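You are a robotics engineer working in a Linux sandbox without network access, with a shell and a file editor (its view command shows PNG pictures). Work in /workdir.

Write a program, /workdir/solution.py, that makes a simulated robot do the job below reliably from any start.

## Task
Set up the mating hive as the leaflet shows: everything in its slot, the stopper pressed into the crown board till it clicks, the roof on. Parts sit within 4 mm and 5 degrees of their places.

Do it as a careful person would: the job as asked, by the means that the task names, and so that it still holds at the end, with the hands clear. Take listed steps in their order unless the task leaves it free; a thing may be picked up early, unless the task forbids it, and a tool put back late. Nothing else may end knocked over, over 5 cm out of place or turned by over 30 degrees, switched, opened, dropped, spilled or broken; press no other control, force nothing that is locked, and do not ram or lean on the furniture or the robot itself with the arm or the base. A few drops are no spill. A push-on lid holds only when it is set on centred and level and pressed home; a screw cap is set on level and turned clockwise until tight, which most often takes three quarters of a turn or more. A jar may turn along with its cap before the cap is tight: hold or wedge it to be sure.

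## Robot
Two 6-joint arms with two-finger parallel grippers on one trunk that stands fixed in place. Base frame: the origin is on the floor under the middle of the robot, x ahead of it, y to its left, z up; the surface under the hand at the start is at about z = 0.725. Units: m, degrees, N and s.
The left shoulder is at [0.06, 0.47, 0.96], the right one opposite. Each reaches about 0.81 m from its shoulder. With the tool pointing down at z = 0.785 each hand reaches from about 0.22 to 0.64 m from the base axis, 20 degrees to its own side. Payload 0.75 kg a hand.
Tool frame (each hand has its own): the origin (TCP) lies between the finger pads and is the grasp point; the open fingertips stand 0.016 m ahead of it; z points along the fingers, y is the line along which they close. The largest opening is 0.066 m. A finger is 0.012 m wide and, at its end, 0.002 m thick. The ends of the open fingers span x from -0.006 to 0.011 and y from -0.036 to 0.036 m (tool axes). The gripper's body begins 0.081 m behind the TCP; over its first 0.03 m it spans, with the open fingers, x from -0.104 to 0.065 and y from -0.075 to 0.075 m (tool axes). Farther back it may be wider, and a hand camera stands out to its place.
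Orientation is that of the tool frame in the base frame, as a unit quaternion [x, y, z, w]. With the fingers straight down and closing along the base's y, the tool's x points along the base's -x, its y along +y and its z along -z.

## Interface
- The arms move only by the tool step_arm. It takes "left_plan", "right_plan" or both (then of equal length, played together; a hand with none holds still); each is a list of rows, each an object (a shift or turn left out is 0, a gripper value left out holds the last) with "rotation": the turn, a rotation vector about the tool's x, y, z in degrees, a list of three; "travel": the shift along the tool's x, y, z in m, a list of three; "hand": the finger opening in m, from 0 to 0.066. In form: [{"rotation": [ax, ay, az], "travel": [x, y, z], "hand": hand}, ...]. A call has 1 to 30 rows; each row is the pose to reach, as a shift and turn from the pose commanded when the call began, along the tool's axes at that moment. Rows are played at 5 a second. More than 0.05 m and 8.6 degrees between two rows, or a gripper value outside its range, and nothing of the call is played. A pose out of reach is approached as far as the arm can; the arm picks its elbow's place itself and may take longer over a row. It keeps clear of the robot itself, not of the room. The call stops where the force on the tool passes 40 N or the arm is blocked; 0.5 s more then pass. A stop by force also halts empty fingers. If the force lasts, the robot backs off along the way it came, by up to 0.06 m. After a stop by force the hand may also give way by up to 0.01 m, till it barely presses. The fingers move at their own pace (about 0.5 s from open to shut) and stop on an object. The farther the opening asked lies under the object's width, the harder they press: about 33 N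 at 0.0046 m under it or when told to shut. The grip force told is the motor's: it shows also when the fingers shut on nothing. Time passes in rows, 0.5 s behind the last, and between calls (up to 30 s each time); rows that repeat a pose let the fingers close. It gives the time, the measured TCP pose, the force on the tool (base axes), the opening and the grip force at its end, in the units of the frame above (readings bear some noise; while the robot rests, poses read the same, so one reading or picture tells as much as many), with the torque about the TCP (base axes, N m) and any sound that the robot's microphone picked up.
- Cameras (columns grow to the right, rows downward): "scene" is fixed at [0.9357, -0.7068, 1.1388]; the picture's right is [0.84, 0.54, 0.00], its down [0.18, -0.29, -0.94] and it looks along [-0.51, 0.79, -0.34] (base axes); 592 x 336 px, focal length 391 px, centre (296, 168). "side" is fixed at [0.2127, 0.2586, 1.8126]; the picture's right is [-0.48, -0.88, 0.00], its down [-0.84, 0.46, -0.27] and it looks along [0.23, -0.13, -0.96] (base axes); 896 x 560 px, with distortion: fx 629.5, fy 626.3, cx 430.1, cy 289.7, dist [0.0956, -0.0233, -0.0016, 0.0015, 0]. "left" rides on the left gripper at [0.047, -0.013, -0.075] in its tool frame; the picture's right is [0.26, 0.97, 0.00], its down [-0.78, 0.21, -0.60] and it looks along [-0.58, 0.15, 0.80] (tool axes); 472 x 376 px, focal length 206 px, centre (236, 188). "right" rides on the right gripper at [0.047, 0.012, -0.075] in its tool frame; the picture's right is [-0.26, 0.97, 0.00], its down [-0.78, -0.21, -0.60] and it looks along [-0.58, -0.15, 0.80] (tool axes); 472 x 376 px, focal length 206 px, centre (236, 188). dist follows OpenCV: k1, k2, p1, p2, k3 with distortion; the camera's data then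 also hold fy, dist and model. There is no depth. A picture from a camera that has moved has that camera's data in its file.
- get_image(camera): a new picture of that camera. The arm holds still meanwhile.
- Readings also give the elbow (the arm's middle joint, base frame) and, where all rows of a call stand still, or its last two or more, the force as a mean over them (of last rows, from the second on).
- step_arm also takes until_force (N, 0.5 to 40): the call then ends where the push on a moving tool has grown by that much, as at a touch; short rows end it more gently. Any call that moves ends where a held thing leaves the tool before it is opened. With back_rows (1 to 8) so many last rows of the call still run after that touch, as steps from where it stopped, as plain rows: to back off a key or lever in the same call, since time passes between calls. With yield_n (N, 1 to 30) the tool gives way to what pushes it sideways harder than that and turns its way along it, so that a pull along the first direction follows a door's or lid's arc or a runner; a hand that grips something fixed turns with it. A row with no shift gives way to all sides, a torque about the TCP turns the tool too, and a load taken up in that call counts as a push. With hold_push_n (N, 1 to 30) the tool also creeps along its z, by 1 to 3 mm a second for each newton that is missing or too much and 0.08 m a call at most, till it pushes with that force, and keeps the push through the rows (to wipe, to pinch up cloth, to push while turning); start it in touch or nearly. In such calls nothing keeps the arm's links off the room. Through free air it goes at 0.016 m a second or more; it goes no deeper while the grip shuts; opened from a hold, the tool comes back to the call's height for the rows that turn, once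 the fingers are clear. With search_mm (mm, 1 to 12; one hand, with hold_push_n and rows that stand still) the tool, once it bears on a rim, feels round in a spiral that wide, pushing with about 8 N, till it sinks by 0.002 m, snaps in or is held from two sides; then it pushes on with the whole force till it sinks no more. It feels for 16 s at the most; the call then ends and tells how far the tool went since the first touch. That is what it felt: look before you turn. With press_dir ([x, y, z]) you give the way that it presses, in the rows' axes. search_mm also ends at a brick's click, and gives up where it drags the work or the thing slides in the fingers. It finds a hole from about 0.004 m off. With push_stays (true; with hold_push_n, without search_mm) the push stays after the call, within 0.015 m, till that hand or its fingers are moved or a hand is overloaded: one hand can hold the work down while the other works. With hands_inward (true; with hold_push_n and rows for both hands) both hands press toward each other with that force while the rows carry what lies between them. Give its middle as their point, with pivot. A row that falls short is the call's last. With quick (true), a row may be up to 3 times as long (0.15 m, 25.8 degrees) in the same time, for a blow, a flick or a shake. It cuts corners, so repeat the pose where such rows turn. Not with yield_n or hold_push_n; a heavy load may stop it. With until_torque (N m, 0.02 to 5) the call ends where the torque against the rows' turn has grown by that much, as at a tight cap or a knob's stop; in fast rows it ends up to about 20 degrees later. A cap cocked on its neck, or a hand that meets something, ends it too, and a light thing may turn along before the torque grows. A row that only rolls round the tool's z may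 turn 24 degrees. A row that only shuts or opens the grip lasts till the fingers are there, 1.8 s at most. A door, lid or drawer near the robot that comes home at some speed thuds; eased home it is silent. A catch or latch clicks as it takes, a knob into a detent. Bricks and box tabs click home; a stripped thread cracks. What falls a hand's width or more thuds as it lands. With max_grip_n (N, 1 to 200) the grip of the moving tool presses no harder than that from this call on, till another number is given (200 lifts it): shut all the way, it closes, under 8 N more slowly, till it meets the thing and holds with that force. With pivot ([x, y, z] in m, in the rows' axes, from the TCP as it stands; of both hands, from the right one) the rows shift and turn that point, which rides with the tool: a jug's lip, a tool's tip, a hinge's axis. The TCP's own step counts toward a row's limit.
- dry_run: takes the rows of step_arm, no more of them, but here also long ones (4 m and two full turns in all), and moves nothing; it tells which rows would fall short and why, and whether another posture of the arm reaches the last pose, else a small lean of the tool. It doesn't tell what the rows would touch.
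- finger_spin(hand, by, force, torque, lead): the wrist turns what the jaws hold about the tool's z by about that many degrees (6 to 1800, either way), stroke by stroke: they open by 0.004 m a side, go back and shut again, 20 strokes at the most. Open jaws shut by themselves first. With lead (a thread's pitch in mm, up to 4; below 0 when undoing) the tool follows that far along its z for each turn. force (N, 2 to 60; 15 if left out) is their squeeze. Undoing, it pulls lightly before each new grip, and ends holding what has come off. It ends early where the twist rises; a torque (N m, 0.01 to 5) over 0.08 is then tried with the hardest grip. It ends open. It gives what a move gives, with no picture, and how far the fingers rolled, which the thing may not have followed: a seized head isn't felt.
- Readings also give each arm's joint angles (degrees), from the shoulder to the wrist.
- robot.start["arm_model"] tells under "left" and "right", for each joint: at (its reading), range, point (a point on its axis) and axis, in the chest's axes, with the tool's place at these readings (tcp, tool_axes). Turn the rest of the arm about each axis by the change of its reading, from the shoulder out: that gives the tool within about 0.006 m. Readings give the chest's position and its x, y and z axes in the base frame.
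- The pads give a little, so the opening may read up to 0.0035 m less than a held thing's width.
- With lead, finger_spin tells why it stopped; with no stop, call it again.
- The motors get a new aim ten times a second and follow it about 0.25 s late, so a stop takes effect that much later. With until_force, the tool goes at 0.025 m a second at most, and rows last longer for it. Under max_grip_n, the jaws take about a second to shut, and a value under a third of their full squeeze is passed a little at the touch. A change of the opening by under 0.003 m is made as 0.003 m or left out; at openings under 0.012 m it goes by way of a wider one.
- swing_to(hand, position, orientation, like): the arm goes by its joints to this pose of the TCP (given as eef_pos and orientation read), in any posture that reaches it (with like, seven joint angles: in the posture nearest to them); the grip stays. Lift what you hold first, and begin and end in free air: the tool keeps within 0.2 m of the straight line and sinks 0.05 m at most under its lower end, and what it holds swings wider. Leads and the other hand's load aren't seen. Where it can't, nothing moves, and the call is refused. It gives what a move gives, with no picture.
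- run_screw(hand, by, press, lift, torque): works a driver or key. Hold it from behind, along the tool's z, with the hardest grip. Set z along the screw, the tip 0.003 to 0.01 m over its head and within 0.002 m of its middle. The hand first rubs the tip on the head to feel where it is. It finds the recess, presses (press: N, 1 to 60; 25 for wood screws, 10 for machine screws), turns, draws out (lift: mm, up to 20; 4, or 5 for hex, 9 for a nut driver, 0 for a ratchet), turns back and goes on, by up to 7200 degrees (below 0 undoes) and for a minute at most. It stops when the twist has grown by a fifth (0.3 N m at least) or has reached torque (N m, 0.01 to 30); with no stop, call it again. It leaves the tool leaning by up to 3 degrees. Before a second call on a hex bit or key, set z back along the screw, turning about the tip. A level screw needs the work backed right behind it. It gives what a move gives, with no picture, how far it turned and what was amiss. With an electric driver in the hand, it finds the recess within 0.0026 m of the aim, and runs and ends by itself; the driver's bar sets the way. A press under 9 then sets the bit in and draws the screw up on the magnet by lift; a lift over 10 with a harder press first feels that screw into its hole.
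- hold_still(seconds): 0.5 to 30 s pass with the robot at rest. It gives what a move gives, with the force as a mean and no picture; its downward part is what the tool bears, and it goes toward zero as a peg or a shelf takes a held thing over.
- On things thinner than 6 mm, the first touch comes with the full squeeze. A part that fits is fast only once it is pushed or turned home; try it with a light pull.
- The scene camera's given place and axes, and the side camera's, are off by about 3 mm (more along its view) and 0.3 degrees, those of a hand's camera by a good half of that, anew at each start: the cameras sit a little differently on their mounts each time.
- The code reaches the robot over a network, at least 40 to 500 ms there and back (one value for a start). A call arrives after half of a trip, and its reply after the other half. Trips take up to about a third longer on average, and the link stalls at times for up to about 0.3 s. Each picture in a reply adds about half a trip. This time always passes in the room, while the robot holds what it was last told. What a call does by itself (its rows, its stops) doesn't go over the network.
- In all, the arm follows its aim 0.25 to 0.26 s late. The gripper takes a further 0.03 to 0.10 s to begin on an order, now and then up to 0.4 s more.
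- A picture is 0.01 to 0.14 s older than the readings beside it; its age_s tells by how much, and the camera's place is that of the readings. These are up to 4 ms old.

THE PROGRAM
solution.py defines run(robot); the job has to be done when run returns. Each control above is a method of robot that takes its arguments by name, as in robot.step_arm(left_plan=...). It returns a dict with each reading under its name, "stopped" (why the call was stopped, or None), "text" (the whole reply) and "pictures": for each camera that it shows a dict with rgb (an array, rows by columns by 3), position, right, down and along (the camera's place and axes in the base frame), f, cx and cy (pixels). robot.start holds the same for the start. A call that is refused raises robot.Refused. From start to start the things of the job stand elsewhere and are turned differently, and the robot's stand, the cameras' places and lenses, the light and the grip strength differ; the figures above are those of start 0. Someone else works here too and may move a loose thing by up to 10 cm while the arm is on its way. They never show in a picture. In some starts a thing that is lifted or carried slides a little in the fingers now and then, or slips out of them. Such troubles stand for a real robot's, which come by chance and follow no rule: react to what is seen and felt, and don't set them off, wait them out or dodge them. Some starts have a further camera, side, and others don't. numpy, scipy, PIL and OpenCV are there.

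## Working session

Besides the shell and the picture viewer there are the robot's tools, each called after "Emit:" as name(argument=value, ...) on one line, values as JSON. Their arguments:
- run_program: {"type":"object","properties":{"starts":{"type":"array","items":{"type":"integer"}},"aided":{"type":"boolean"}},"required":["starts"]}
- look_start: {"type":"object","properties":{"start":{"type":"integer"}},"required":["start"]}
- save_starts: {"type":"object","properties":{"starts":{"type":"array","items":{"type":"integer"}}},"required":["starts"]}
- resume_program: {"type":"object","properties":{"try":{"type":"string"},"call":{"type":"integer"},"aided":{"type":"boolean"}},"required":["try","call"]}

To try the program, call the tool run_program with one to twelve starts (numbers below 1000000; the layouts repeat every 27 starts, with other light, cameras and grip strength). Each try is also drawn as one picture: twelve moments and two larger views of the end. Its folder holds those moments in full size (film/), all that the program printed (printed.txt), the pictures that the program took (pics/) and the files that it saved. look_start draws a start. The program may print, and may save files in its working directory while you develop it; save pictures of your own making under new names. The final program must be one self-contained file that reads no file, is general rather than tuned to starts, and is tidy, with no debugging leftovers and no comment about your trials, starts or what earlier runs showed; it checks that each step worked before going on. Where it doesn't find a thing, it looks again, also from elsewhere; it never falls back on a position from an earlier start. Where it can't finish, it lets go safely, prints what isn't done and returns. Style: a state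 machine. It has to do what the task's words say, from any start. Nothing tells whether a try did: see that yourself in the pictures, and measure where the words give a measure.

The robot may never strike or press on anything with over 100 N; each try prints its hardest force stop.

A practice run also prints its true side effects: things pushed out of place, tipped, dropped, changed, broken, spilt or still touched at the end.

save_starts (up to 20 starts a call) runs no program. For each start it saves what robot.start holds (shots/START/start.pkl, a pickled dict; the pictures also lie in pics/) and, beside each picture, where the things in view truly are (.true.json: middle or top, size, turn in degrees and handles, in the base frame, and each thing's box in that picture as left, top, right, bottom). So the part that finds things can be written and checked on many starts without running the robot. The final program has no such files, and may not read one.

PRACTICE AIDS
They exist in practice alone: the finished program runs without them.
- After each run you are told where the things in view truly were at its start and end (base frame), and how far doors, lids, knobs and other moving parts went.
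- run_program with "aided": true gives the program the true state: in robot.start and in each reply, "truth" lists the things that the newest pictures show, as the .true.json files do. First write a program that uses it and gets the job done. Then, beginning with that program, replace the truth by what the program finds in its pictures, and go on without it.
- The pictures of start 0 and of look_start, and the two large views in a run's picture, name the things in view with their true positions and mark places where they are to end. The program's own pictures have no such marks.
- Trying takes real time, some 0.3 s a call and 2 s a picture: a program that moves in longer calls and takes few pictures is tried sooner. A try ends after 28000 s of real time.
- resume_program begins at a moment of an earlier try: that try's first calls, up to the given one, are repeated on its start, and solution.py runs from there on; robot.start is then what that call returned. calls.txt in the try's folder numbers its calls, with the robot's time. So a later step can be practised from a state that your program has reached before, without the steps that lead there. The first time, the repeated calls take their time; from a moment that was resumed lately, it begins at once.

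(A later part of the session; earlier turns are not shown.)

Emit:
run_program(starts=[3001,3002,3003,3004,3005,3006,3007,3008,3009,3010,3011,3012], aided=true)

```text
start 3001: the program ran to its end; ended at 2385 s after 1145 calls; force stops 0; side effects: none; picture: runs/062_start3001/film.png
truly, at the start (base frame, m): mating hive middle [0.39, 0.046, 0.784], turned -74.0 degrees; fondant feeder middle [0.261, -0.139, 0.773], turned -81.0 degrees; comb frame middle [0.468, -0.153, 0.781], turned -102.0 degrees; comb frame middle [0.459, -0.196, 0.781], turned -102.0 degrees; comb frame middle [0.449, -0.239, 0.781], turned -102.0 degrees; comb frame middle [0.44, -0.282, 0.781], turned -102.0 degrees; queen excluder middle [0.431, -0.321, 0.786], turned -102.0 degrees; entrance slide middle [0.236, -0.269, 0.734], turned 172.0 degrees; crown board middle [0.551, 0.346, 0.736], turned -61.0 degrees; hive roof middle [0.32, 0.356, 0.758], turned 84.0 degrees; stopper middle [0.428, -0.425, 0.736], turned 171.0 degrees; slide holder middle [0.268, -0.293, 0.741], turned -22.0 degrees; frame holder middle [0.45, -0.234, 0.738], turned -102.0 degrees
truly, at the end (base frame, m): mating hive middle [0.349, 0.118, 0.784], turned 174.0 degrees; fondant feeder middle [0.261, -0.139, 0.773], turned -81.0 degrees; comb frame middle [0.468, -0.153, 0.781], turned -102.0 degrees; comb frame middle [0.459, -0.196, 0.781], turned -102.0 degrees; comb frame middle [0.449, -0.239, 0.781], turned -102.0 degrees; comb frame middle [0.44, -0.282, 0.781], turned -102.0 degrees; queen excluder middle [0.529, -0.368, 0.733], turned -42.0 degrees; entrance slide middle [0.279, -0.041, 0.73], turned -10.0 degrees; crown board middle [0.551, 0.346, 0.736], turned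 -61.0 degrees; hive roof middle [0.32, 0.356, 0.758], turned 84.0 degrees; stopper middle [0.428, -0.425, 0.736], turned 171.0 degrees; slide holder middle [0.268, -0.293, 0.741], turned -22.0 degrees; frame holder middle [0.45, -0.234, 0.738], turned -102.0 degrees
Trouble: not where it was: entrance slide x2; Trouble: no way to take the entrance slide x4; Trouble: the queen excluder does not go in x7; Not done: queen excluder, fondant feeder, comb frame 1, comb frame 2,  x1 | 1145  2384s END placed [] real 2795s

start 3002: the program ran to its end; ended at 1292 s after 644 calls; force stops 0; side effects: none; picture: runs/062_start3002/film.png
truly, at the start (base frame, m): mating hive middle [0.501, 0.044, 0.784], turned -90.0 degrees; fondant feeder middle [0.431, -0.129, 0.773], turned -94.0 degrees; comb frame middle [0.579, -0.156, 0.781], turned -94.0 degrees; comb frame middle [0.575, -0.2, 0.781], turned -94.0 degrees; comb frame middle [0.572, -0.244, 0.781], turned -94.0 degrees; comb frame middle [0.569, -0.288, 0.781], turned -94.0 degrees; queen excluder middle [0.566, -0.328, 0.786], turned -94.0 degrees; entrance slide middle [0.617, -0.029, 0.73], turned -148.0 degrees; crown board middle [0.617, 0.419, 0.736], turned -80.0 degrees; hive roof middle [0.399, 0.332, 0.758], turned -95.0 degrees; stopper middle [0.455, -0.366, 0.736], turned -75.0 degrees; slide holder middle [0.41, -0.25, 0.741], turned 0.0 degrees; frame holder middle [0.573, -0.24, 0.738], turned -94.0 degrees
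truly, at the end (base frame, m): mating hive middle [0.372, 0.061, 0.784], turned -88.0 degrees; fondant feeder middle [0.387, -0.018, 0.785], turned 92.0 degrees; comb frame middle [0.383, 0.076, 0.793], turned -87.0 degrees; comb frame middle [0.385, 0.041, 0.793], turned -88.0 degrees; comb frame middle [0.381, 0.111, 0.793], turned -88.0 degrees; comb frame middle [0.38, 0.146, 0.793], turned 93.0 degrees; queen excluder middle [0.384, 0.016, 0.786], turned -88.0 degrees; entrance slide middle [0.304, 0.098, 0.765], turned -88.0 degrees; crown board middle [0.383, 0.062, 0.848], turned -88.0 degrees; hive roof middle [0.385, 0.062, 0.862], turned 93.0 degrees; stopper middle [0.383, 0.062, 0.848], turned 130.0 degrees; slide holder middle [0.41, -0.25, 0.741], turned 0.0 degrees
Trouble: not where it was: crown board x1; The hive is set up x1 |  644  1292s END placed ['slide', 'exclud', 'feeder', 'fr1', 'fr2', 'fr3', 'fr4', 'board', 'stoppe', 'roof'] real 1707s

start 3003: the program ran to its end; ended at 992 s after 529 calls; force stops 0; side effects: none; picture: runs/062_start3003/film.png
truly, at the start (base frame, m): mating hive middle [0.354, 0.055, 0.784], turned 28.0 degrees; fondant feeder middle [0.248, -0.155, 0.773], turned -87.0 degrees; comb frame middle [0.477, -0.127, 0.781], turned -93.0 degrees; comb frame middle [0.475, -0.171, 0.781], turned -93.0 degrees; comb frame middle [0.473, -0.215, 0.781], turned -93.0 degrees; comb frame middle [0.471, -0.259, 0.781], turned -93.0 degrees; queen excluder middle [0.469, -0.298, 0.786], turned -93.0 degrees; entrance slide middle [0.269, -0.355, 0.73], turned 151.0 degrees; crown board middle [0.524, 0.317, 0.736], turned -90.0 degrees; hive roof middle [0.308, 0.359, 0.758], turned -80.0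 degrees; stopper middle [0.524, -0.397, 0.736], turned 123.0 degrees; slide holder middle [0.31, -0.25, 0.741], turned 0.0 degrees; frame holder middle [0.473, -0.21, 0.738], turned -93.0 degrees
truly, at the end (base frame, m): mating hive middle [0.333, 0.023, 0.784], turned 127.0 degrees; fondant feeder middle [0.276, 0.08, 0.785], turned -53.0 degrees; comb frame middle [0.334, 0.004, 0.793], turned -53.0 degrees; comb frame middle [0.313, 0.033, 0.793], turned -53.0 degrees; comb frame middle [0.355, -0.024, 0.793], turned 127.0 degrees; comb frame middle [0.376, -0.052, 0.793], turned 127.0 degrees; queen excluder middle [0.297, 0.053, 0.786], turned -53.0 degrees; entrance slide middle [0.411, 0.031, 0.765], turned 127.0 degrees; crown board middle [0.325, 0.016, 0.848], turned -53.0 degrees; hive roof middle [0.324, 0.018, 0.862], turned 127.0 degrees; stopper middle [0.325, 0.016, 0.848], turned 123.0 degrees; slide holder middle [0.31, -0.25, 0.741], turned 0.0 degrees; frame holder middle [0.473, -0.21, 0.738], turned -93.0 degrees
The hive is set up x1 |  529   992s END placed ['slide', 'exclud', 'feeder', 'fr1', 'fr2', 'fr3', 'fr4', 'board', 'stoppe', 'roof'] real 1419s

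start 3004: the program ran to its end; ended at 1361 s after 698 calls; force stops 0; side effects: none; picture: runs/062_start3004/film.png
truly, at the start (base frame, m): mating hive middle [0.401, 0.02, 0.784], turned 174.0 degrees; fondant feeder middle [0.278, -0.131, 0.773], turned -116.0 degrees; comb frame middle [0.441, -0.148, 0.781], turned -76.0 degrees; comb frame middle [0.451, -0.191, 0.781], turned -76.0 degrees; comb frame middle [0.462, -0.234, 0.781], turned -76.0 degrees; comb frame middle [0.473, -0.276, 0.781], turned -76.0 degrees; queen excluder middle [0.482, -0.315, 0.786], turned -76.0 degrees; entrance slide middle [0.392, -0.393, 0.73], turned 13.0 degrees; crown board middle [0.502, 0.337, 0.736], turned -86.0 degrees; hive roof middle [0.336, 0.306, 0.758], turned -89.0 degrees; stopper middle [0.632, -0.207, 0.736], turned -119.0 degrees; slide holder middle [0.31, -0.25, 0.741], turned 0.0 degrees; frame holder middle [0.461, -0.229, 0.738], turned -76.0 degrees
truly, at the end (base frame, m): mating hive middle [0.402, 0.019, 0.784], turned 174.0 degrees; fondant feeder middle [0.322, 0.017, 0.785], turned -6.0 degrees; comb frame middle [0.415, 0.007, 0.793], turned -6.0 degrees; comb frame middle [0.382, 0.01, 0.793], turned -6.0 degrees; comb frame middle [0.451, 0.004, 0.793], turned -6.0 degrees; comb frame middle [0.484, -0.001, 0.793], turned 174.0 degrees; queen excluder middle [0.355, 0.014, 0.786], turned -6.0 degrees; entrance slide middle [0.449, 0.082, 0.765], turned 174.0 degrees; crown board middle [0.401, 0.009, 0.848], turned -6.0 degrees; hive roof middle [0.401, 0.009, 0.862], turned -6.0 degrees; stopper middle [0.401, 0.009, 0.848], turned -99.0 degrees; slide holder middle [0.31, -0.25, 0.741], turned 0.0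 degrees; frame holder middle [0.461, -0.229, 0.738], turned -76.0 degrees
Trouble: the right arm cannot reach there x1; Trouble: the left arm was stopped (stopped in row 6 (left hand): the h x1; Trouble: the left arm was stopped (stopped in row 8 (left hand): the h x1; Trouble: the left arm was stopped (stopped in row 7 (left hand): the h x1; The hive is set up x1 |  698  1360s END placed ['slide', 'exclud', 'feeder', 'fr1', 'fr2', 'fr3', 'fr4', 'board', 'stoppe', 'roof'] real 1770s

start 3005: the program ran to its end; ended at 1324 s after 627 calls; force stops 0; side effects: none; picture: runs/062_start3005/film.png
truly, at the start (base frame, m): mating hive middle [0.374, 0.144, 0.784], turned -161.0 degrees; fondant feeder middle [0.265, -0.043, 0.773], turned -74.0 degrees; comb frame middle [0.435, -0.038, 0.781], turned -94.0 degrees; comb frame middle [0.432, -0.082, 0.781], turned -94.0 degrees; comb frame middle [0.429, -0.126, 0.781], turned -94.0 degrees; comb frame middle [0.426, -0.17, 0.781], turned -94.0 degrees; queen excluder middle [0.424, -0.21, 0.786], turned -94.0 degrees; entrance slide middle [0.258, -0.318, 0.73], turned -104.0 degrees; crown board middle [0.459, 0.43, 0.736], turned 82.0 degrees; hive roof middle [0.281, 0.457, 0.758], turned -84.0 degrees; stopper middle [0.422, -0.33, 0.736], turned 58.0 degrees; slide holder middle [0.31, -0.15, 0.741], turned 0.0 degrees; frame holder middle [0.43, -0.121, 0.738], turned -94.0 degrees
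truly, at the end (base frame, m): mating hive middle [0.382, 0.113, 0.784], turned 159.0 degrees; fondant feeder middle [0.304, 0.132, 0.785], turned 159.0 degrees; comb frame middle [0.393, 0.097, 0.793], turned -21.0 degrees; comb frame middle [0.36, 0.109, 0.793], turned -21.0 degrees; comb frame middle [0.425, 0.084, 0.793], turned -21.0 degrees; comb frame middle [0.457, 0.072, 0.793], turned -21.0 degrees; queen excluder middle [0.336, 0.12, 0.786], turned -21.0 degrees; entrance slide middle [0.443, 0.161, 0.765], turned 159.0 degrees; crown board middle [0.377, 0.102, 0.848], turned 159.0 degrees; hive roof middle [0.38, 0.101, 0.862], turned 159.0 degrees; stopper middle [0.377, 0.102, 0.848], turned -33.0 degrees; slide holder middle [0.31, -0.15, 0.741], turned 0.0 degrees
Trouble: not where it was: crown board x1; The hive is set up x1 |  627  1324s END placed ['slide', 'exclud', 'feeder', 'fr1', 'fr2', 'fr3', 'fr4', 'board', 'stoppe', 'roof'] real 1714s

start 3006: the program ran to its end; ended at 1415 s after 589 calls; force stops 0; side effects: none; picture: runs/062_start3006/film.png
truly, at the start (base frame, m): mating hive middle [0.47, 0.098, 0.784], turned -89.0 degrees; fondant feeder middle [0.382, -0.081, 0.773], turned 68.0 degrees; comb frame middle [0.555, -0.129, 0.781], turned -87.0 degrees; comb frame middle [0.557, -0.173, 0.781], turned -87.0 degrees; comb frame middle [0.559, -0.216, 0.781], turned -87.0 degrees; comb frame middle [0.561, -0.26, 0.781], turned -87.0 degrees; queen excluder middle [0.562, -0.3, 0.786], turned -87.0 degrees; entrance slide middle [0.35, 0.061, 0.73], turned 42.0 degrees; crown board middle [0.561, 0.456, 0.736], turned 89.0 degrees; hive roof middle [0.354, 0.393, 0.758], turned -88.0 degrees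; stopper middle [0.309, -0.317, 0.736], turned -58.0 degrees
truly, at the end (base frame, m): mating hive middle [0.482, 0.068, 0.784], turned -72.0 degrees; fondant feeder middle [0.518, -0.004, 0.785], turned 108.0 degrees; comb frame middle [0.487, 0.086, 0.793], turned -72.0 degrees; comb frame middle [0.499, 0.052, 0.793], turned -72.0 degrees; comb frame middle [0.477, 0.119, 0.793], turned 108.0 degrees; comb frame middle [0.465, 0.152, 0.793], turned 108.0 degrees; queen excluder middle [0.506, 0.028, 0.786], turned -72.0 degrees; entrance slide middle [0.406, 0.085, 0.765], turned -72.0 degrees; crown board middle [0.492, 0.071, 0.848], turned -72.0 degrees; hive roof middle [0.492, 0.072, 0.862], turned -72.0 degrees; stopper middle [0.492, 0.071, 0.848], turned -113.0 degrees; slide holder middle [0.36, -0.2, 0.741], turned 0.0 degrees
Trouble: not where it was: hive roof x1; Trouble: not where it was: stopper x1; The hive is set up x1 |  589  1415s END placed ['slide', 'exclud', 'feeder', 'fr1', 'fr2', 'fr3', 'fr4', 'board', 'stoppe', 'roof'] real 1701s

start 3007: the program ran to its end; ended at 1702 s after 720 calls; force stops 0; side effects: none; picture: runs/062_start3007/film.png
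truly, at the start (base frame, m): mating hive middle [0.378, 0.063, 0.784], turned 86.0 degrees; fondant feeder middle [0.313, -0.149, 0.773], turned -84.0 degrees; comb frame middle [0.499, -0.15, 0.781], turned -84.0 degrees; comb frame middle [0.504, -0.194, 0.781], turned -84.0 degrees; comb frame middle [0.509, -0.237, 0.781], turned -84.0 degrees; comb frame middle [0.513, -0.281, 0.781], turned -84.0 degrees; queen excluder middle [0.518, -0.321, 0.786], turned -84.0 degrees; entrance slide middle [0.582, -0.059, 0.73], turned -115.0 degrees; crown board middle [0.56, 0.361, 0.736], turned -98.0 degrees; hive roof middle [0.354, 0.367, 0.758], turned -73.0 degrees; stopper middle [0.644, -0.315, 0.736], turned 108.0 degrees; slide holder middle [0.36, -0.25, 0.741], turned 0.0 degrees; frame holder middle [0.508, -0.233, 0.738], turned -84.0 degrees
truly, at the end (base frame, m): mating hive middle [0.343, 0.019, 0.784], turned -173.0 degrees; fondant feeder middle [0.266, 0.0, 0.785], turned 7.0 degrees; comb frame middle [0.359, 0.009, 0.793], turned 7.0 degrees; comb frame middle [0.324, 0.007, 0.793], turned -173.0 degrees; comb frame middle [0.394, 0.013, 0.793], turned 7.0 degrees; comb frame middle [0.428, 0.017, 0.793], turned 7.0 degrees; queen excluder middle [0.299, 0.003, 0.786], turned -173.0 degrees; entrance slide middle [0.374, 0.09, 0.765], turned -173.0 degrees; crown board middle [0.345, 0.009, 0.848], turned 6.0 degrees; hive roof middle [0.345, 0.008, 0.862], turned -173.0 degrees; stopper middle [0.345, 0.009, 0.848], turned 101.0 degrees; slide holder middle [0.36, -0.25, 0.741], turned 0.0 degrees; frame holder middle [0.508, -0.233, 0.738], turned -84.0 degrees
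Trouble: no free way for the right arm x1; Trouble: not where it was: entrance slide x2; The hive is set up x1 |  720  1702s END placed ['slide', 'exclud', 'feeder', 'fr1', 'fr2', 'fr3', 'fr4', 'board', 'stoppe', 'roof'] real 2330s

start 3008: the program ran to its end; ended at 1408 s after 584 calls; force stops 0; side effects: none; picture: runs/062_start3008/film.png
truly, at the start (base frame, m): mating hive middle [0.448, 0.038, 0.784], turned -107.0 degrees; fondant feeder middle [0.363, -0.374, 0.773], turned 156.0 degrees; comb frame middle [0.539, -0.181, 0.781], turned -84.0 degrees; comb frame middle [0.543, -0.225, 0.781], turned -84.0 degrees; comb frame middle [0.548, -0.269, 0.781], turned -84.0 degrees; comb frame middle [0.552, -0.312, 0.781], turned -84.0 degrees; queen excluder middle [0.556, -0.352, 0.786], turned -84.0 degrees; entrance slide middle [0.635, -0.033, 0.73], turned -70.0 degrees; crown board middle [0.604, 0.334, 0.736], turned 101.0 degrees; hive roof middle [0.415, 0.323, 0.758], turned -95.0 degrees; stopper middle [0.329, -0.191, 0.736], turned 101.0 degrees; slide holder middle [0.41, -0.25, 0.741], turned 0.0 degrees; frame holder middle [0.547, -0.264, 0.738], turned -84.0 degrees
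truly, at the end (base frame, m): mating hive middle [0.382, -0.028, 0.784], turned -89.0 degrees; fondant feeder middle [0.394, -0.108, 0.785], turned -88.0 degrees; comb frame middle [0.393, -0.014, 0.793], turned -89.0 degrees; comb frame middle [0.394, -0.048, 0.793], turned -88.0 degrees; comb frame middle [0.392, 0.022, 0.793], turned -89.0 degrees; comb frame middle [0.39, 0.056, 0.793], turned -89.0 degrees; queen excluder middle [0.394, -0.074, 0.786], turned -89.0 degrees; entrance slide middle [0.313, 0.01, 0.765], turned -89.0 degrees; crown board middle [0.393, -0.027, 0.848], turned -89.0 degrees; hive roof middle [0.393, -0.027, 0.862], turned 91.0 degrees; stopper middle [0.393, -0.027, 0.848], turned -17.0 degrees; slide holder middle [0.41, -0.25, 0.741], turned 0.0 degrees; frame holder middle [0.547, -0.264, 0.738], turned -84.0 degrees
Trouble: not where it was: hive roof x1; The hive is set up x1 |  584  1408s END placed ['slide', 'exclud', 'feeder', 'fr1', 'fr2', 'fr3', 'fr4', 'board', 'stoppe', 'roof'] real 1900s

start 3009: the program ran to its end; ended at 1043 s after 540 calls; force stops 0; side effects: none; picture: runs/062_start3009/film.png
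truly, at the start (base frame, m): mating hive middle [0.531, 0.07, 0.784], turned 8.0 degrees; fondant feeder middle [0.385, -0.108, 0.773], turned -101.0 degrees; comb frame middle [0.537, -0.113, 0.781], turned -77.0 degrees; comb frame middle [0.547, -0.156, 0.781], turned -77.0 degrees; comb frame middle [0.557, -0.198, 0.781], turned -77.0 degrees; comb frame middle [0.566, -0.241, 0.781], turned -77.0 degrees; queen excluder middle [0.575, -0.28, 0.786], turned -77.0 degrees; entrance slide middle [0.409, -0.374, 0.73], turned -124.0 degrees; crown board middle [0.585, 0.377, 0.736], turned -93.0 degrees; hive roof middle [0.402, 0.403, 0.758], turned 85.0 degrees; stopper middle [0.412, -0.315, 0.736], turned -140.0 degrees; slide holder middle [0.41, -0.2, 0.741], turned 0.0 degrees; frame holder middle [0.556, -0.194, 0.738], turned -77.0 degrees
truly, at the end (base frame, m): mating hive middle [0.421, 0.052, 0.784], turned -46.0 degrees; fondant feeder middle [0.484, 0.002, 0.785], turned -47.0 degrees; comb frame middle [0.418, 0.071, 0.793], turned -47.0 degrees; comb frame middle [0.444, 0.046, 0.793], turned -46.0 degrees; comb frame middle [0.396, 0.096, 0.793], turned -46.0 degrees; comb frame middle [0.372, 0.121, 0.793], turned -46.0 degrees; queen excluder middle [0.461, 0.027, 0.786], turned -46.0 degrees; entrance slide middle [0.345, 0.034, 0.765], turned -46.0 degrees; crown board middle [0.43, 0.06, 0.848], turned -47.0 degrees; hive roof middle [0.431, 0.059, 0.862], turned -46.0 degrees; stopper middle [0.43, 0.06, 0.848], turned 172.0 degrees; slide holder middle [0.41, -0.2, 0.741], turned 0.0 degrees
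The hive is set up x1 |  540  1043s END placed ['slide', 'exclud', 'feeder', 'fr1', 'fr2', 'fr3', 'fr4', 'board', 'stoppe', 'roof'] real 1481s

start 3010: the program ran to its end; ended at 1009 s after 524 calls; force stops 0; side effects: none; picture: runs/062_start3010/film.png
truly, at the start (base frame, m): mating hive middle [0.356, 0.075, 0.784], turned -93.0 degrees; fondant feeder middle [0.403, -0.394, 0.773], turned -62.0 degrees; comb frame middle [0.47, -0.102, 0.781], turned -90.0 degrees; comb frame middle [0.47, -0.146, 0.781], turned -90.0 degrees; comb frame middle [0.47, -0.19, 0.781], turned -90.0 degrees; comb frame middle [0.469, -0.234, 0.781], turned -90.0 degrees; queen excluder middle [0.469, -0.274, 0.786], turned -90.0 degrees; entrance slide middle [0.264, -0.214, 0.73], turned 179.0 degrees; crown board middle [0.511, 0.344, 0.736], turned 85.0 degrees; hive roof middle [0.308, 0.407, 0.758], turned 75.0 degrees; stopper middle [0.572, -0.131, 0.736], turned 23.0 degrees; slide holder middle [0.22, -0.167, 0.741], turned 0.0 degrees; frame holder middle [0.47, -0.185, 0.738], turned -90.0 degrees; leaflet middle [0.726, -0.016, 0.858], turned -92.0 degrees
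truly, at the end (base frame, m): mating hive middle [0.329, 0.018, 0.784], turned -177.0 degrees; fondant feeder middle [0.249, 0.003, 0.785], turned 3.0 degrees; comb frame middle [0.344, 0.009, 0.793], turned 3.0 degrees; comb frame middle [0.309, 0.006, 0.793], turned -177.0 degrees; comb frame middle [0.379, 0.01, 0.793], turned -177.0 degrees; comb frame middle [0.413, 0.011, 0.793], turned -177.0 degrees; queen excluder middle [0.283, 0.005, 0.786], turned -177.0 degrees; entrance slide middle [0.365, 0.087, 0.765], turned -177.0 degrees; crown board middle [0.328, 0.007, 0.848], turned 3.0 degrees; hive roof middle [0.329, 0.008, 0.862], turned 3.0 degrees; stopper middle [0.328, 0.007, 0.848], turned 110.0 degrees; frame holder middle [0.47, -0.185, 0.738], turned -90.0 degrees; slide holder middle [0.22, -0.167, 0.741], turned 0.0 degrees
The hive is set up x1 |  524  1008s END placed ['slide', 'exclud', 'feeder', 'fr1', 'fr2', 'fr3', 'fr4', 'board', 'stoppe', 'roof'] real 1451s

start 3011: the program ran to its end; ended at 1140 s after 616 calls; force stops 0; side effects: none; picture: runs/062_start3011/film.png
truly, at the start (base frame, m): mating hive middle [0.471, -0.035, 0.784], turned -88.0 degrees; fondant feeder middle [0.311, -0.113, 0.773], turned 150.0 degrees; comb frame middle [0.559, -0.246, 0.781], turned -92.0 degrees; comb frame middle [0.558, -0.29, 0.781], turned -92.0 degrees; comb frame middle [0.557, -0.334, 0.781], turned -92.0 degrees; comb frame middle [0.556, -0.378, 0.781], turned -92.0 degrees; queen excluder middle [0.555, -0.418, 0.786], turned -92.0 degrees; entrance slide middle [0.302, -0.327, 0.746], turned -32.0 degrees; crown board middle [0.646, 0.278, 0.736], turned 60.0 degrees; hive roof middle [0.358, 0.273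, 0.758], turned -84.0 degrees; stopper middle [0.401, -0.425, 0.736], turned 124.0 degrees; slide holder middle [0.29, -0.28, 0.741], turned 33.0 degrees; frame holder middle [0.557, -0.329, 0.738], turned -92.0 degrees
truly, at the end (base frame, m): mating hive middle [0.425, -0.04, 0.784], turned -82.0 degrees; fondant feeder middle [0.447, -0.117, 0.785], turned -82.0 degrees; comb frame middle [0.433, -0.024, 0.793], turned -82.0 degrees; comb frame middle [0.439, -0.059, 0.793], turned -83.0 degrees; comb frame middle [0.429, 0.011, 0.793], turned -82.0 degrees; comb frame middle [0.425, 0.045, 0.793], turned -82.0 degrees; queen excluder middle [0.442, -0.084, 0.786], turned -82.0 degrees; entrance slide middle [0.353, -0.011, 0.765], turned -82.0 degrees; crown board middle [0.436, -0.039, 0.848], turned 98.0 degrees; hive roof middle [0.436, -0.038, 0.862], turned -82.0 degrees; stopper middle [0.436, -0.039, 0.848], turned -36.0 degrees; slide holder middle [0.29, -0.28, 0.741], turned 33.0 degrees; frame holder middle [0.557, -0.329, 0.738], turned -92.0 degrees
Trouble: the left arm was stopped (stopped in row 6 (left hand): the h x1; The hive is set up x1 |  616  1140s END placed ['slide', 'exclud', 'feeder', 'fr1', 'fr2', 'fr3', 'fr4', 'board', 'stoppe', 'roof'] real 1600s

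start 3012: the program ran to its end; ended at 1102 s after 562 calls; force stops 0; side effects: none; picture: runs/062_start3012/film.png
truly, at the start (base frame, m): mating hive middle [0.462, 0.028, 0.784], turned 178.0 degrees; fondant feeder middle [0.358, -0.14, 0.773], turned -39.0 degrees; comb frame middle [0.502, -0.155, 0.781], turned -81.0 degrees; comb frame middle [0.509, -0.198, 0.781], turned -81.0 degrees; comb frame middle [0.516, -0.242, 0.781], turned -81.0 degrees; comb frame middle [0.522, -0.285, 0.781], turned -81.0 degrees; queen excluder middle [0.529, -0.325, 0.786], turned -81.0 degrees; entrance slide middle [0.31, -0.453, 0.73], turned 10.0 degrees; crown board middle [0.558, 0.292, 0.736], turned -105.0 degrees; hive roof middle [0.343, 0.313, 0.758], turned -104.0 degrees; stopper middle [0.532, -0.384, 0.736], turned 77.0 degrees; slide holder middle [0.36, -0.3, 0.741], turned 0.0 degrees; frame holder middle [0.515, -0.237, 0.738], turned -81.0 degrees
truly, at the end (base frame, m): mating hive middle [0.359, 0.033, 0.784], turned 164.0 degrees; fondant feeder middle [0.28, 0.044, 0.785], turned 164.0 degrees; comb frame middle [0.371, 0.018, 0.793], turned -16.0 degrees; comb frame middle [0.336, 0.028, 0.793], turned 164.0 degrees; comb frame middle [0.403, 0.01, 0.793], turned 164.0 degrees; comb frame middle [0.437, 0.001, 0.793], turned -16.0 degrees; queen excluder middle [0.312, 0.035, 0.786], turned -15.0 degrees; entrance slide middle [0.416, 0.087, 0.765], turned 164.0 degrees; crown board middle [0.355, 0.022, 0.848], turned -16.0 degrees; hive roof middle [0.356, 0.022, 0.862], turned 164.0 degrees; stopper middle [0.355, 0.022, 0.848], turned -6.0 degrees; slide holder middle [0.36, -0.3, 0.741], turned 0.0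 degrees; frame holder middle [0.515, -0.237, 0.738], turned -81.0 degrees
Trouble: not where it was: mating hive x1; The hive is set up x1 |  562  1102s END placed ['slide', 'exclud', 'feeder', 'fr1', 'fr2', 'fr3', 'fr4', 'board', 'stoppe', 'roof'] real 1492s
```

```bash
cd /workdir/runs; r=062_start3001; grep -E "spot|Trouble|seems|Not done|The hive is|Taking|Laying|Pushing|Sliding|Passing|wait|take " $r/log.txt | cut -c1-140 | awk 'NR>12' | head -90
```

```text
  28   111s take left mating hive tilt 0 q [-46.  53.  52.   0.  74.  27.] w 14.0
Pushing the entrance slide to where it is easier to take
  65   234s spot entrance slide 2 True 0.52/138 [ 0.21 -0.29  0.73] 8.5s slide[ 2. -1.  1.] y+1 t81/80
Taking the entrance slide
  65   234s take right entrance slide tilt 30 q [ 26.  24. 139.  44.  40.   6.] w 56.0
Passing it to the other hand
  78   288s take left entrance slide tilt 67 q [-41.   5. 102. -75.  52.  92.] w 16.0
Trouble: not where it was: entrance slide
 128   380s spot entrance slide 2 True 0.66/89 [0.43 0.08 0.73] 7.8s slide[-3.  4.  5.] y+0 t65/64
Pushing the entrance slide to where it is easier to take
 145   435s spot entrance slide 2 True 0.59/133 [0.48 0.13 0.74] 8.5s slide[-3.  5.  2.] y+1 t90/90
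 150   460s spot queen excluder 2 True 0.46/160 [ 0.44 -0.32  0.79] 0.6s exclud[7. 5. 0.] y+1 t3/2
Pushing the entrance slide to where it is easier to take
 169   530s spot entrance slide 2 True 0.67/115 [0.46 0.19 0.73] 8.2s slide[-8.  4.  1.] y+0 t64/64
Sliding the hive within reach
 171   566s take left mating hive tilt 0 q [-52.  44.  71.   0.  65. -29.] w 14.0
Taking the entrance slide
 198   620s take left entrance slide tilt 14 q [ -40.   45.   82.   17.   56. -109.] w 50.0
Passing it to the other hand
 217   670s take right entrance slide tilt 40 q [62. 11. 83. -6. 46. -5.] w 16.0
Trouble: not where it was: entrance slide
 280   788s spot entrance slide 2 True 0.61/71 [ 0.27 -0.04  0.73] 6.9s slide[-5.  5.  2.] y+0 t74/64
Trouble: no way to take the entrance slide
 285   824s spot entrance slide 2 True 0.73/74 [ 0.27 -0.04  0.73] 7.8s slide[-5.  3.  2.] y+1 t66/64
Trouble: no way to take the entrance slide
 290   867s spot entrance slide 2 True 0.75/74 [ 0.27 -0.04  0.73] 7.2s slide[-5.  3.  2.] y+2 t66/64
Trouble: no way to take the entrance slide
 295   911s spot entrance slide 2 True 0.70/68 [ 0.28 -0.04  0.73] 8.2s slide[-4.  3.  2.] y+1 t65/64
The entrance slide has to wait till there is room
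Trouble: no way to take the entrance slide
 301   959s spot entrance slide 2 True 0.63/33 [ 0.28 -0.04  0.73] 5.7s slide[-4.  3.  2.] y+2 t66/64
 305   976s spot queen excluder 2 False  [ 0.43 -0.32  0.79] 0.6s 
 307   982s spot queen excluder 3 False  [ 0.43 -0.32  0.79] 4.2s 
 309   991s spot queen excluder 4 True 0.39/273 [ 0.44 -0.32  0.79] 4.2s exclud[6. 6. 1.] y+0 t3/2
Taking the queen excluder
 309   991s take right queen excluder tilt 20 q [  30.   17.  118.  -28.   34. -116.] w 4.0
Trouble: the queen excluder does not go in
Trouble: the queen excluder does not go in
Trouble: the queen excluder does not go in
Sliding the hive within reach
 644  1543s take left mating hive tilt 0 q [-65.  38.  81.   0.  60. -62.] w 14.0
Passing it to the other hand
 664  1585s take left queen excluder tilt 42 q [-48.  19.  66. -20.  57.  43.] w 4.0
Passing it to the other hand
 680  1619s take right queen excluder tilt 44 q [ 44.   9.  89.  18.  41. 116.] w 4.0
Trouble: the queen excluder does not go in
Trouble: the queen excluder does not go in
Trouble: the queen excluder does not go in
Sliding the hive within reach
 977  2089s take left mating hive tilt 0 q [-63.  33.  92.   0.  56. -59.] w 14.0
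Passing it to the other hand
1000  2134s take left queen excluder tilt 42 q [-48.  20.  65. -20.  57.  44.] w 4.0
Passing it to the other hand
1016  2168s take right queen excluder tilt 44 q [ 44.   9.  88.  19.  41. 116.] w 4.0
Trouble: the queen excluder does not go in
Not done: queen excluder, fondant feeder, comb frame 1, comb frame 2, comb frame 3, comb frame 4, entrance slide, crown board, stopper, hive
```

View /workdir/runs/062_start3001/film.png

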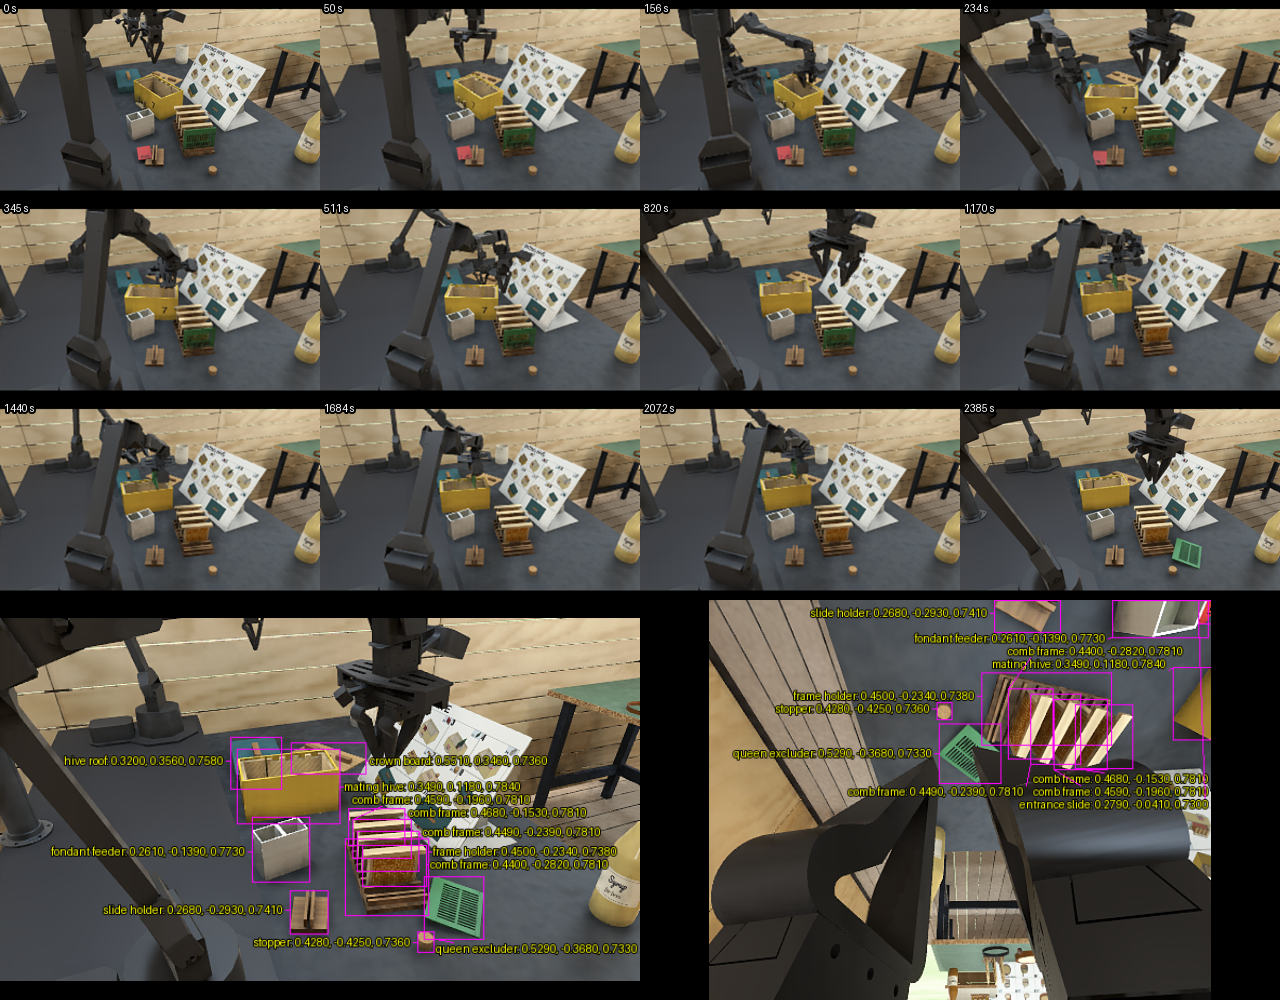

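```bash
cd /workdir/runs; r=062_start3001; awk '($1+0>=86 && $1+0<=126) || ($1+0>=228 && $1+0<=278)' $r/log.txt | cut -c1-200; grep ALL $r/log.txt | cut -c1-700
```

```text
  88   307s    lower True [ 0.3  0.5 -1.3] miss 0.8 F [-1.5, 2.4, -1.8]
  91   314s    width 14.9
  92   314s match l slide 0.50/122  0.1s slide[-3.  3.  2.] y+1 t25/21
  96   323s match lr slide 0.66/158 hive 0.49/767 | off [ -1.8 -26.1  58.6] [-3.6 -0.5  0.1]  1.1s slide[-4.  4. -0.] y+1 t4/4 hive[ 6. 23.  0.] y+1 t0/0
  99   331s    lower True [0.6 0.6 1. ] miss 1.0 F [-3.1, 1.9, 1.8]
 101   331s match lr slide 0.63/142 hive 0.51/723 | off [-0.3 -5.  37.9] [ 0.4  0.1 -0.3]  1.0s slide[-4.  4. -0.] y+1 t0/0 hive[ 6. 23.  0.] y+1 t0/0
 103   336s    lower True [-0.2 -0.   1.5] miss 0.6 F [-3.3, 3.2, 1.1]
 105   336s match lr slide 0.67/140 hive 0.52/690 | off [ 0.3  0.1 36.7] [ 0.2 -0.1  0.3]  0.9s slide[-4.  4.  1.] y+1 t0/0 hive[ 6. 23.  0.] y+1 t0/0
 107   342s    lower True [ 0.9 -0.3  1. ] miss 1.2 F [0.6, -1.0, 0.0]
 109   342s match lr slide 0.65/133 hive 0.50/698 | off [-0.8 -0.1 29.3] [0.  0.1 0. ]  1.0s slide[-3.  5.  0.] y+0 t0/1 hive[ 6. 23.  0.] y+1 t0/0
 113   351s    lower True [ 0.4 -0.2  1.5] miss 0.7 F [0.0, 1.5, 2.7]
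 115   351s match lr slide 0.55/111 hive 0.54/662 | off [ 0.  -1.   1.4] [ 0.9 -0.2  0. ]  0.8s slide[-3.  5.  0.] y+0 t1/0 hive[ 6. 23.  0.] y+1 t0/0
 123   364s match lr hive 0.53/773 | off [ 0.1 -1.   0.6] [ 0.9 -0.2  0.1] LOST ['entrance slide'] 2.0s slide[-13. -11.  35.] y+0 t1/64 hive[ 6. 22.  0.] y+1 t0/0
 126   375s match l hive 0.57/547 roof 0.55/62 leafle 0.86/68 holder 0.73/58 feeder 0.59/44 holder 0.75/33 fr1 0.65/45  1.0s hive[ 7. 24.  0.] y+1 t0/0 roof[-8.  2. -0.] y+1 t0/0
 231   694s    lower True [ 0.2 -0.5 -0.6] miss 0.5 F [-2.1, -4.4, -2.4]
 234   700s    width 14.9
 235   700s match r slide 0.47/131  0.1s slide[-4.  2.  3.] y+0 t17/17
 240   715s match rl slide 0.55/162 hive 0.54/911 | off [ -8.8 -25.5  60.1] [-0.3 -0.3  1. ]  1.5s slide[-4.  2.  0.] y+1 t0/0 hive[-10. -19.   0.] y+0 t0/0
 243   719s match rl slide 0.55/163 hive 0.53/924 | off [ -0.2 -25.5  58.9] [-0.1  0.1 -0. ]  1.0s slide[-4.  3. -0.] y+1 t0/0 hive[-10. -19.   0.] y+1 t0/0
 245   725s    lower True [ 0.7 -0.1 -0.3] miss 0.7 F [-1.3, -3.0, 1.5]
 247   725s match rl slide 0.51/130 hive 0.53/921 | off [ 0.7 -4.3 37.1] [ 0.5  0.  -0. ]  1.0s slide[-5.  2.  0.] y+1 t1/0 hive[-11. -18.   0.] y+0 t0/0
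 250   733s    lower True [ 0.8  0.2 -1.9] miss 1.1 F [-1.1, -3.6, 1.1]
 252   733s match rl slide 0.52/130 hive 0.53/921 | off [ 0.8 -0.4 32.9] [-0.4  0.2  0.1]  0.9s slide[-5.  3. -0.] y+1 t0/1 hive[-11. -18.   0.] y+0 t0/0
 259   746s    lower True [-0.3 -0.3  0.3] miss 0.5 F [3.7, 4.3, -0.2]
 261   746s match rl slide 0.51/126 hive 0.52/908 | off [ 0.4 -1.4 28.6] [-0.1 -0.   0.1]  1.0s slide[-6.  3. -0.] y+1 t0/1 hive[-11. -18.   0.] y+1 t0/0
 264   754s    lower True [-0.1 -0.5 -0.4] miss 0.7 F [0.2, -0.8, 1.7]
 266   754s match rl slide 0.49/91 hive 0.55/790 | off [-0.6 -1.1 -0.5] [-0.3  0.  -0. ]  0.9s slide[-5.  3. -0.] y+1 t0/1 hive[-10. -17.   0.] y+1 t0/0
 274   767s match rl hive 0.55/1110 | off [-0.6 -1.3 -1. ] [-0.4  0.  -0. ] LOST ['entrance slide'] 2.1s slide[-2. 21. 34.] y+0 t0/64 hive[-10. -17.   0.] y+1 t0/0
 277   777s match r hive 0.65/632 roof 0.66/82 leafle 0.78/28 holder 0.35/7 board 0.59/7 feeder 0.81/29  0.7s hive[-11. -17.   0.] y+1 t0/0 roof[-11.   1.  -0.] y+1 t0/0
  28   111s ALL hive[19.  9.  0.] y+1 t0/0 roof[-6.  0. -0.] y+1 t0/0 holder[3. 3. 0.] y+1 t0/0 board[-6.  6.  0.] y+1 t0/0 feeder[-0.  1.  0.] y+1 t0/0 holder[4. 1. 0.] y+1 t0/0 slide[ 3.  3. 19.] y+1 t89/81 stoppe[6. 4. 0.] y+15 t0/0 exclud[ 5.  5. -2.] y+1 t2/2 fr1[ 1.  6. -1.] y+0 t1/0 fr2[3. 4. 2.] y+1 t2/0 fr3[ 3.  4. -1.] y+1 t0/0 fr4[4. 4. 1.] y+1 t2/0 [array([ 0.93,  0.22, -0.95, -0.24,  3.82,  3.13]), array([ 2.15, -0.16, -0.49, -3.19, -1.45,  5.8 ])]
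```

```bash
cd /workdir/runs; r=062_start3001; awk '($1+0>=318 && $1+0<=385)' $r/log.txt | cut -c1-200
```

```text
 318  1020s    lower True [-0.4 -0.5 -0.1] miss 0.7 F [-3.5, -0.7, 1.0]
 319  1021s    width 2.9
 322  1027s match r exclud 0.56/73  0.1s exclud[ 5.  6. -0.] y+1 t3/3
 328  1049s match rl exclud 0.39/189 hive 0.59/806 | off [ -2.9  -0.7 125.8] [1.4 0.4 0.1]  1.1s exclud[-4.  5.  1.] y+1 t1/2 hive[ -7. -16.   0.] y+1 t0/0
 330  1055s    lower True [-0.2  0.5 -1.5] miss 1.0 F [1.2, 0.9, 2.0]
 332  1055s match rl exclud 0.38/188 hive 0.58/815 | off [ -0.6   0.5 107.4] [-0.1  0.1  0.4]  0.8s exclud[-4.  6.  0.] y+0 t0/0 hive[ -7. -16.   0.] y+1 t0/0
 335  1061s    lower True [ 0.1  0.2 -1.6] miss 0.7 F [1.2, 0.5, 1.9]
 337  1061s match rl exclud 0.39/181 hive 0.59/828 | off [  0.1  -0.2 101. ] [-0.3 -0.   0.1]  0.9s exclud[-3.  6. -0.] y+1 t0/0 hive[ -7. -16.   0.] y+1 t0/0
 340  1068s    lower True [0.1 0.8 1.5] miss 1.0 F [-0.9, -0.5, -3.3]
 342  1068s match rl exclud 0.41/176 hive 0.59/833 | off [ 0.1  0.5 98.4] [-0.   0.1 -0.1]  0.8s exclud[-4.  6.  0.] y+1 t0/0 hive[ -8. -16.   0.] y+1 t0/0
 349  1082s    lower False [ 2.   1.7 90.2] miss 32.5 F [2.2, 1.3, 18.8]
 351  1082s match rl exclud 0.42/165 hive 0.61/896 | off [ 0.6  0.7 90.2] [ 0.   0.1 -0.4]  0.9s exclud[-4.  6.  0.] y-0 t0/0 hive[ -7. -17.   0.] y+0 t0/0
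 355  1088s match rl exclud 0.39/171 hive 0.60/880 | off [ 0.9 -0.1 95.9] [-0.2 -0.3 -0.2]  0.8s exclud[-5.  6.  1.] y+0 t0/0 hive[ -7. -17.   0.] y+0 t0/0
 362  1102s    lower False [ 2.7  2.  90.1] miss 32.7 F [-5.6, -8.1, 18.4]
 364  1102s match rl exclud 0.42/162 hive 0.61/934 | off [ 0.   0.8 90.3] [-0.1  0.6 -0.5]  0.8s exclud[-4.  6.  0.] y+0 t1/1 hive[ -7. -16.   0.] y+1 t0/0
 371  1112s match rl exclud 0.41/172 hive 0.62/849 | off [ 2.9  0.5 97.6] [ 0.1 -1.1 -0.4]  0.8s exclud[-4.  7.  1.] y+0 t1/1 hive[ -7. -16.   0.] y+1 t0/0
 375  1117s match rl exclud 0.40/175 hive 0.61/851 | off [ 0.   0.1 97.5] [0.1 0.1 0. ]  0.9s exclud[-4.  6.  0.] y+1 t0/0 hive[ -7. -16.   0.] y+1 t0/0
 378  1125s    lower False [ 2.7  2.6 89.9] miss 32.7 F [-3.1, -6.2, 15.5]
 380  1125s match rl exclud 0.40/165 hive 0.62/925 | off [ 0.1  0.5 90.4] [-0.3  0.4 -0.3]  1.0s exclud[-4.  7.  0.] y-0 t1/1 hive[ -7. -16.   0.] y+0 t0/0
 383  1129s match rl exclud 0.41/164 hive 0.62/881 | off [ 1.3  0.4 95.8] [ 0.3 -0.6 -0.1]  1.0s exclud[-4.  6.  1.] y+0 t1/1 hive[ -7. -16.   0.] y+0 t0/0
```

```bash
cd /workdir/dev; cat flipt.py; cat rematch.py | head -30; grep -E "spot mating" /workdir/runs/062_start3001/log.txt | cut -c1-150; ls /workdir/runs/*/snaps.pkl | wc -l
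```

```text
from rematch import *
import multiprocessing as mp
def one(name):
    r=Replay(name); R=resumed(name); calls=[x for x in r.L[1:] if not isinstance(x[2],str)]; base=R[1] if R else 0
    os.makedirs('/tmp/rp',exist_ok=True); os.chdir('/tmp/rp'); job=Dev(r); job.snap=lambda *a:None; out=[]
    s=job.slide; si=job.things.index(s)
    for S in snaps(name):
        if S['things']!=[si]: continue
        job.load(S); pics=[]
        for n in S['pics']:
            _,a,rep=calls[n-1-base]; r.n=n; r.truth=rep.get('truth') or r.truth; arm=job.arms[a['camera']=='right']
            arm.call=lambda *x,**k:rep; pics.append(job.photo(arm))
        if Job.match(job,pics,[s]): continue
        before=job.belief.save(); res=[]; t0=time.process_time()
        for T in s.turns:
            s.T=s.T@T; job.belief.loosen(s,s.doubt(2))
            f=Fit(job.belief,pics,[s],job.known(),tries=2); res.append((f.merit,f.share[s],f.due[s])); job.belief.restore(before)
        res=np.array(res); k=res[1:,0].argmax()+1
        out.append('%s %d %s %s own %.1f %.2f/%.0f other[%d] %.1f %.2f/%.0f diff %.1f %.1fs %s'%(name,S['n'],'held' if s.parent else 'table',len(pics),*res[0],k,*res[k],res[k,0]-res[0,0],time.process_time()-t0,vs_truth(job,[s])))
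    return out
if __name__=='__main__':
    names=[p.split('/')[-2] for p in sorted(glob.glob('/workdir/runs/*/snaps.pkl'))]
    with mp.Pool(2) as P, open('/workdir/dev/flipt.txt','w') as f:
        for o in P.imap(one,names): f.write(''.join(l+'\n' for l in o)); f.flush()
# rematch.py RUN n0 n1 [chain]: runs the recorded matches again with the present code
from dev import *
def snaps(run):
    f=open(f'/workdir/runs/{run}/snaps.pkl','rb')
    while True:
        try: yield pickle.load(f)
        except EOFError: return
def rematch(run,n0,n1,chain=False):
    name=full(run); r=Replay(name); R=resumed(name); calls=[x for x in r.L[1:] if not isinstance(x[2],str)]; base=R[1] if R else 0
    os.system('rm -rf /tmp/rp'); os.makedirs('/tmp/rp'); os.chdir('/tmp/rp'); job=Dev(r); job.snap=lambda *a:None; last=None
    for S in snaps(name):
        if not n0<=S['n']<=n1: continue
        N=job.belief.nodes
        if last is None or not chain or [x[0] for x in S['nodes']]!=[x[0] for x in last['nodes']]:
            job.load(S)
            for t in job.things:
                if last and isinstance(t.parent,Arm) and t.grips: job.belief.reset(t,t.at_pads(spread(2, 0.4, 2, 0.8, 3.5, 0.6)))
        else:
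            for k in range(last['n'],S['n']):
                if calls[k-base][0]!='get_image':
                    for a in job.arms: a.sense(calls[k-base][2])
            for t in (job.things[k] for k in S['things']):
                if isinstance(t.parent,Arm): job.belief.loosen(t,t.doubt(0.3))
                if t is job.hive: job.belief.loosen(t,t.doubt(0.2))
        last=S; pics=[]; job.part=None if S['part'] is None else job.things[S['part']]
        for n in S['pics']:
            _,a,rep=calls[n-1-base]; r.n=n; r.truth=rep.get('truth') or r.truth; arm=job.arms[a['camera']=='right']
            arm.call=lambda *x,**k:rep; pics.append(job.photo(arm))
        job.match(pics,[job.things[k] for k in S['things']])
    return job
   5    12s spot mating hive 1 True 0.74/443 [0.38 0.04 0.78] 0.6s hive[-14.  -2.   0.] y-1 t0/0
  24    76s spot mating hive 10 True 0.67/892 [0.41 0.06 0.78] 5.0s hive[21. 10.  0.] y+1 t0/0
159
```

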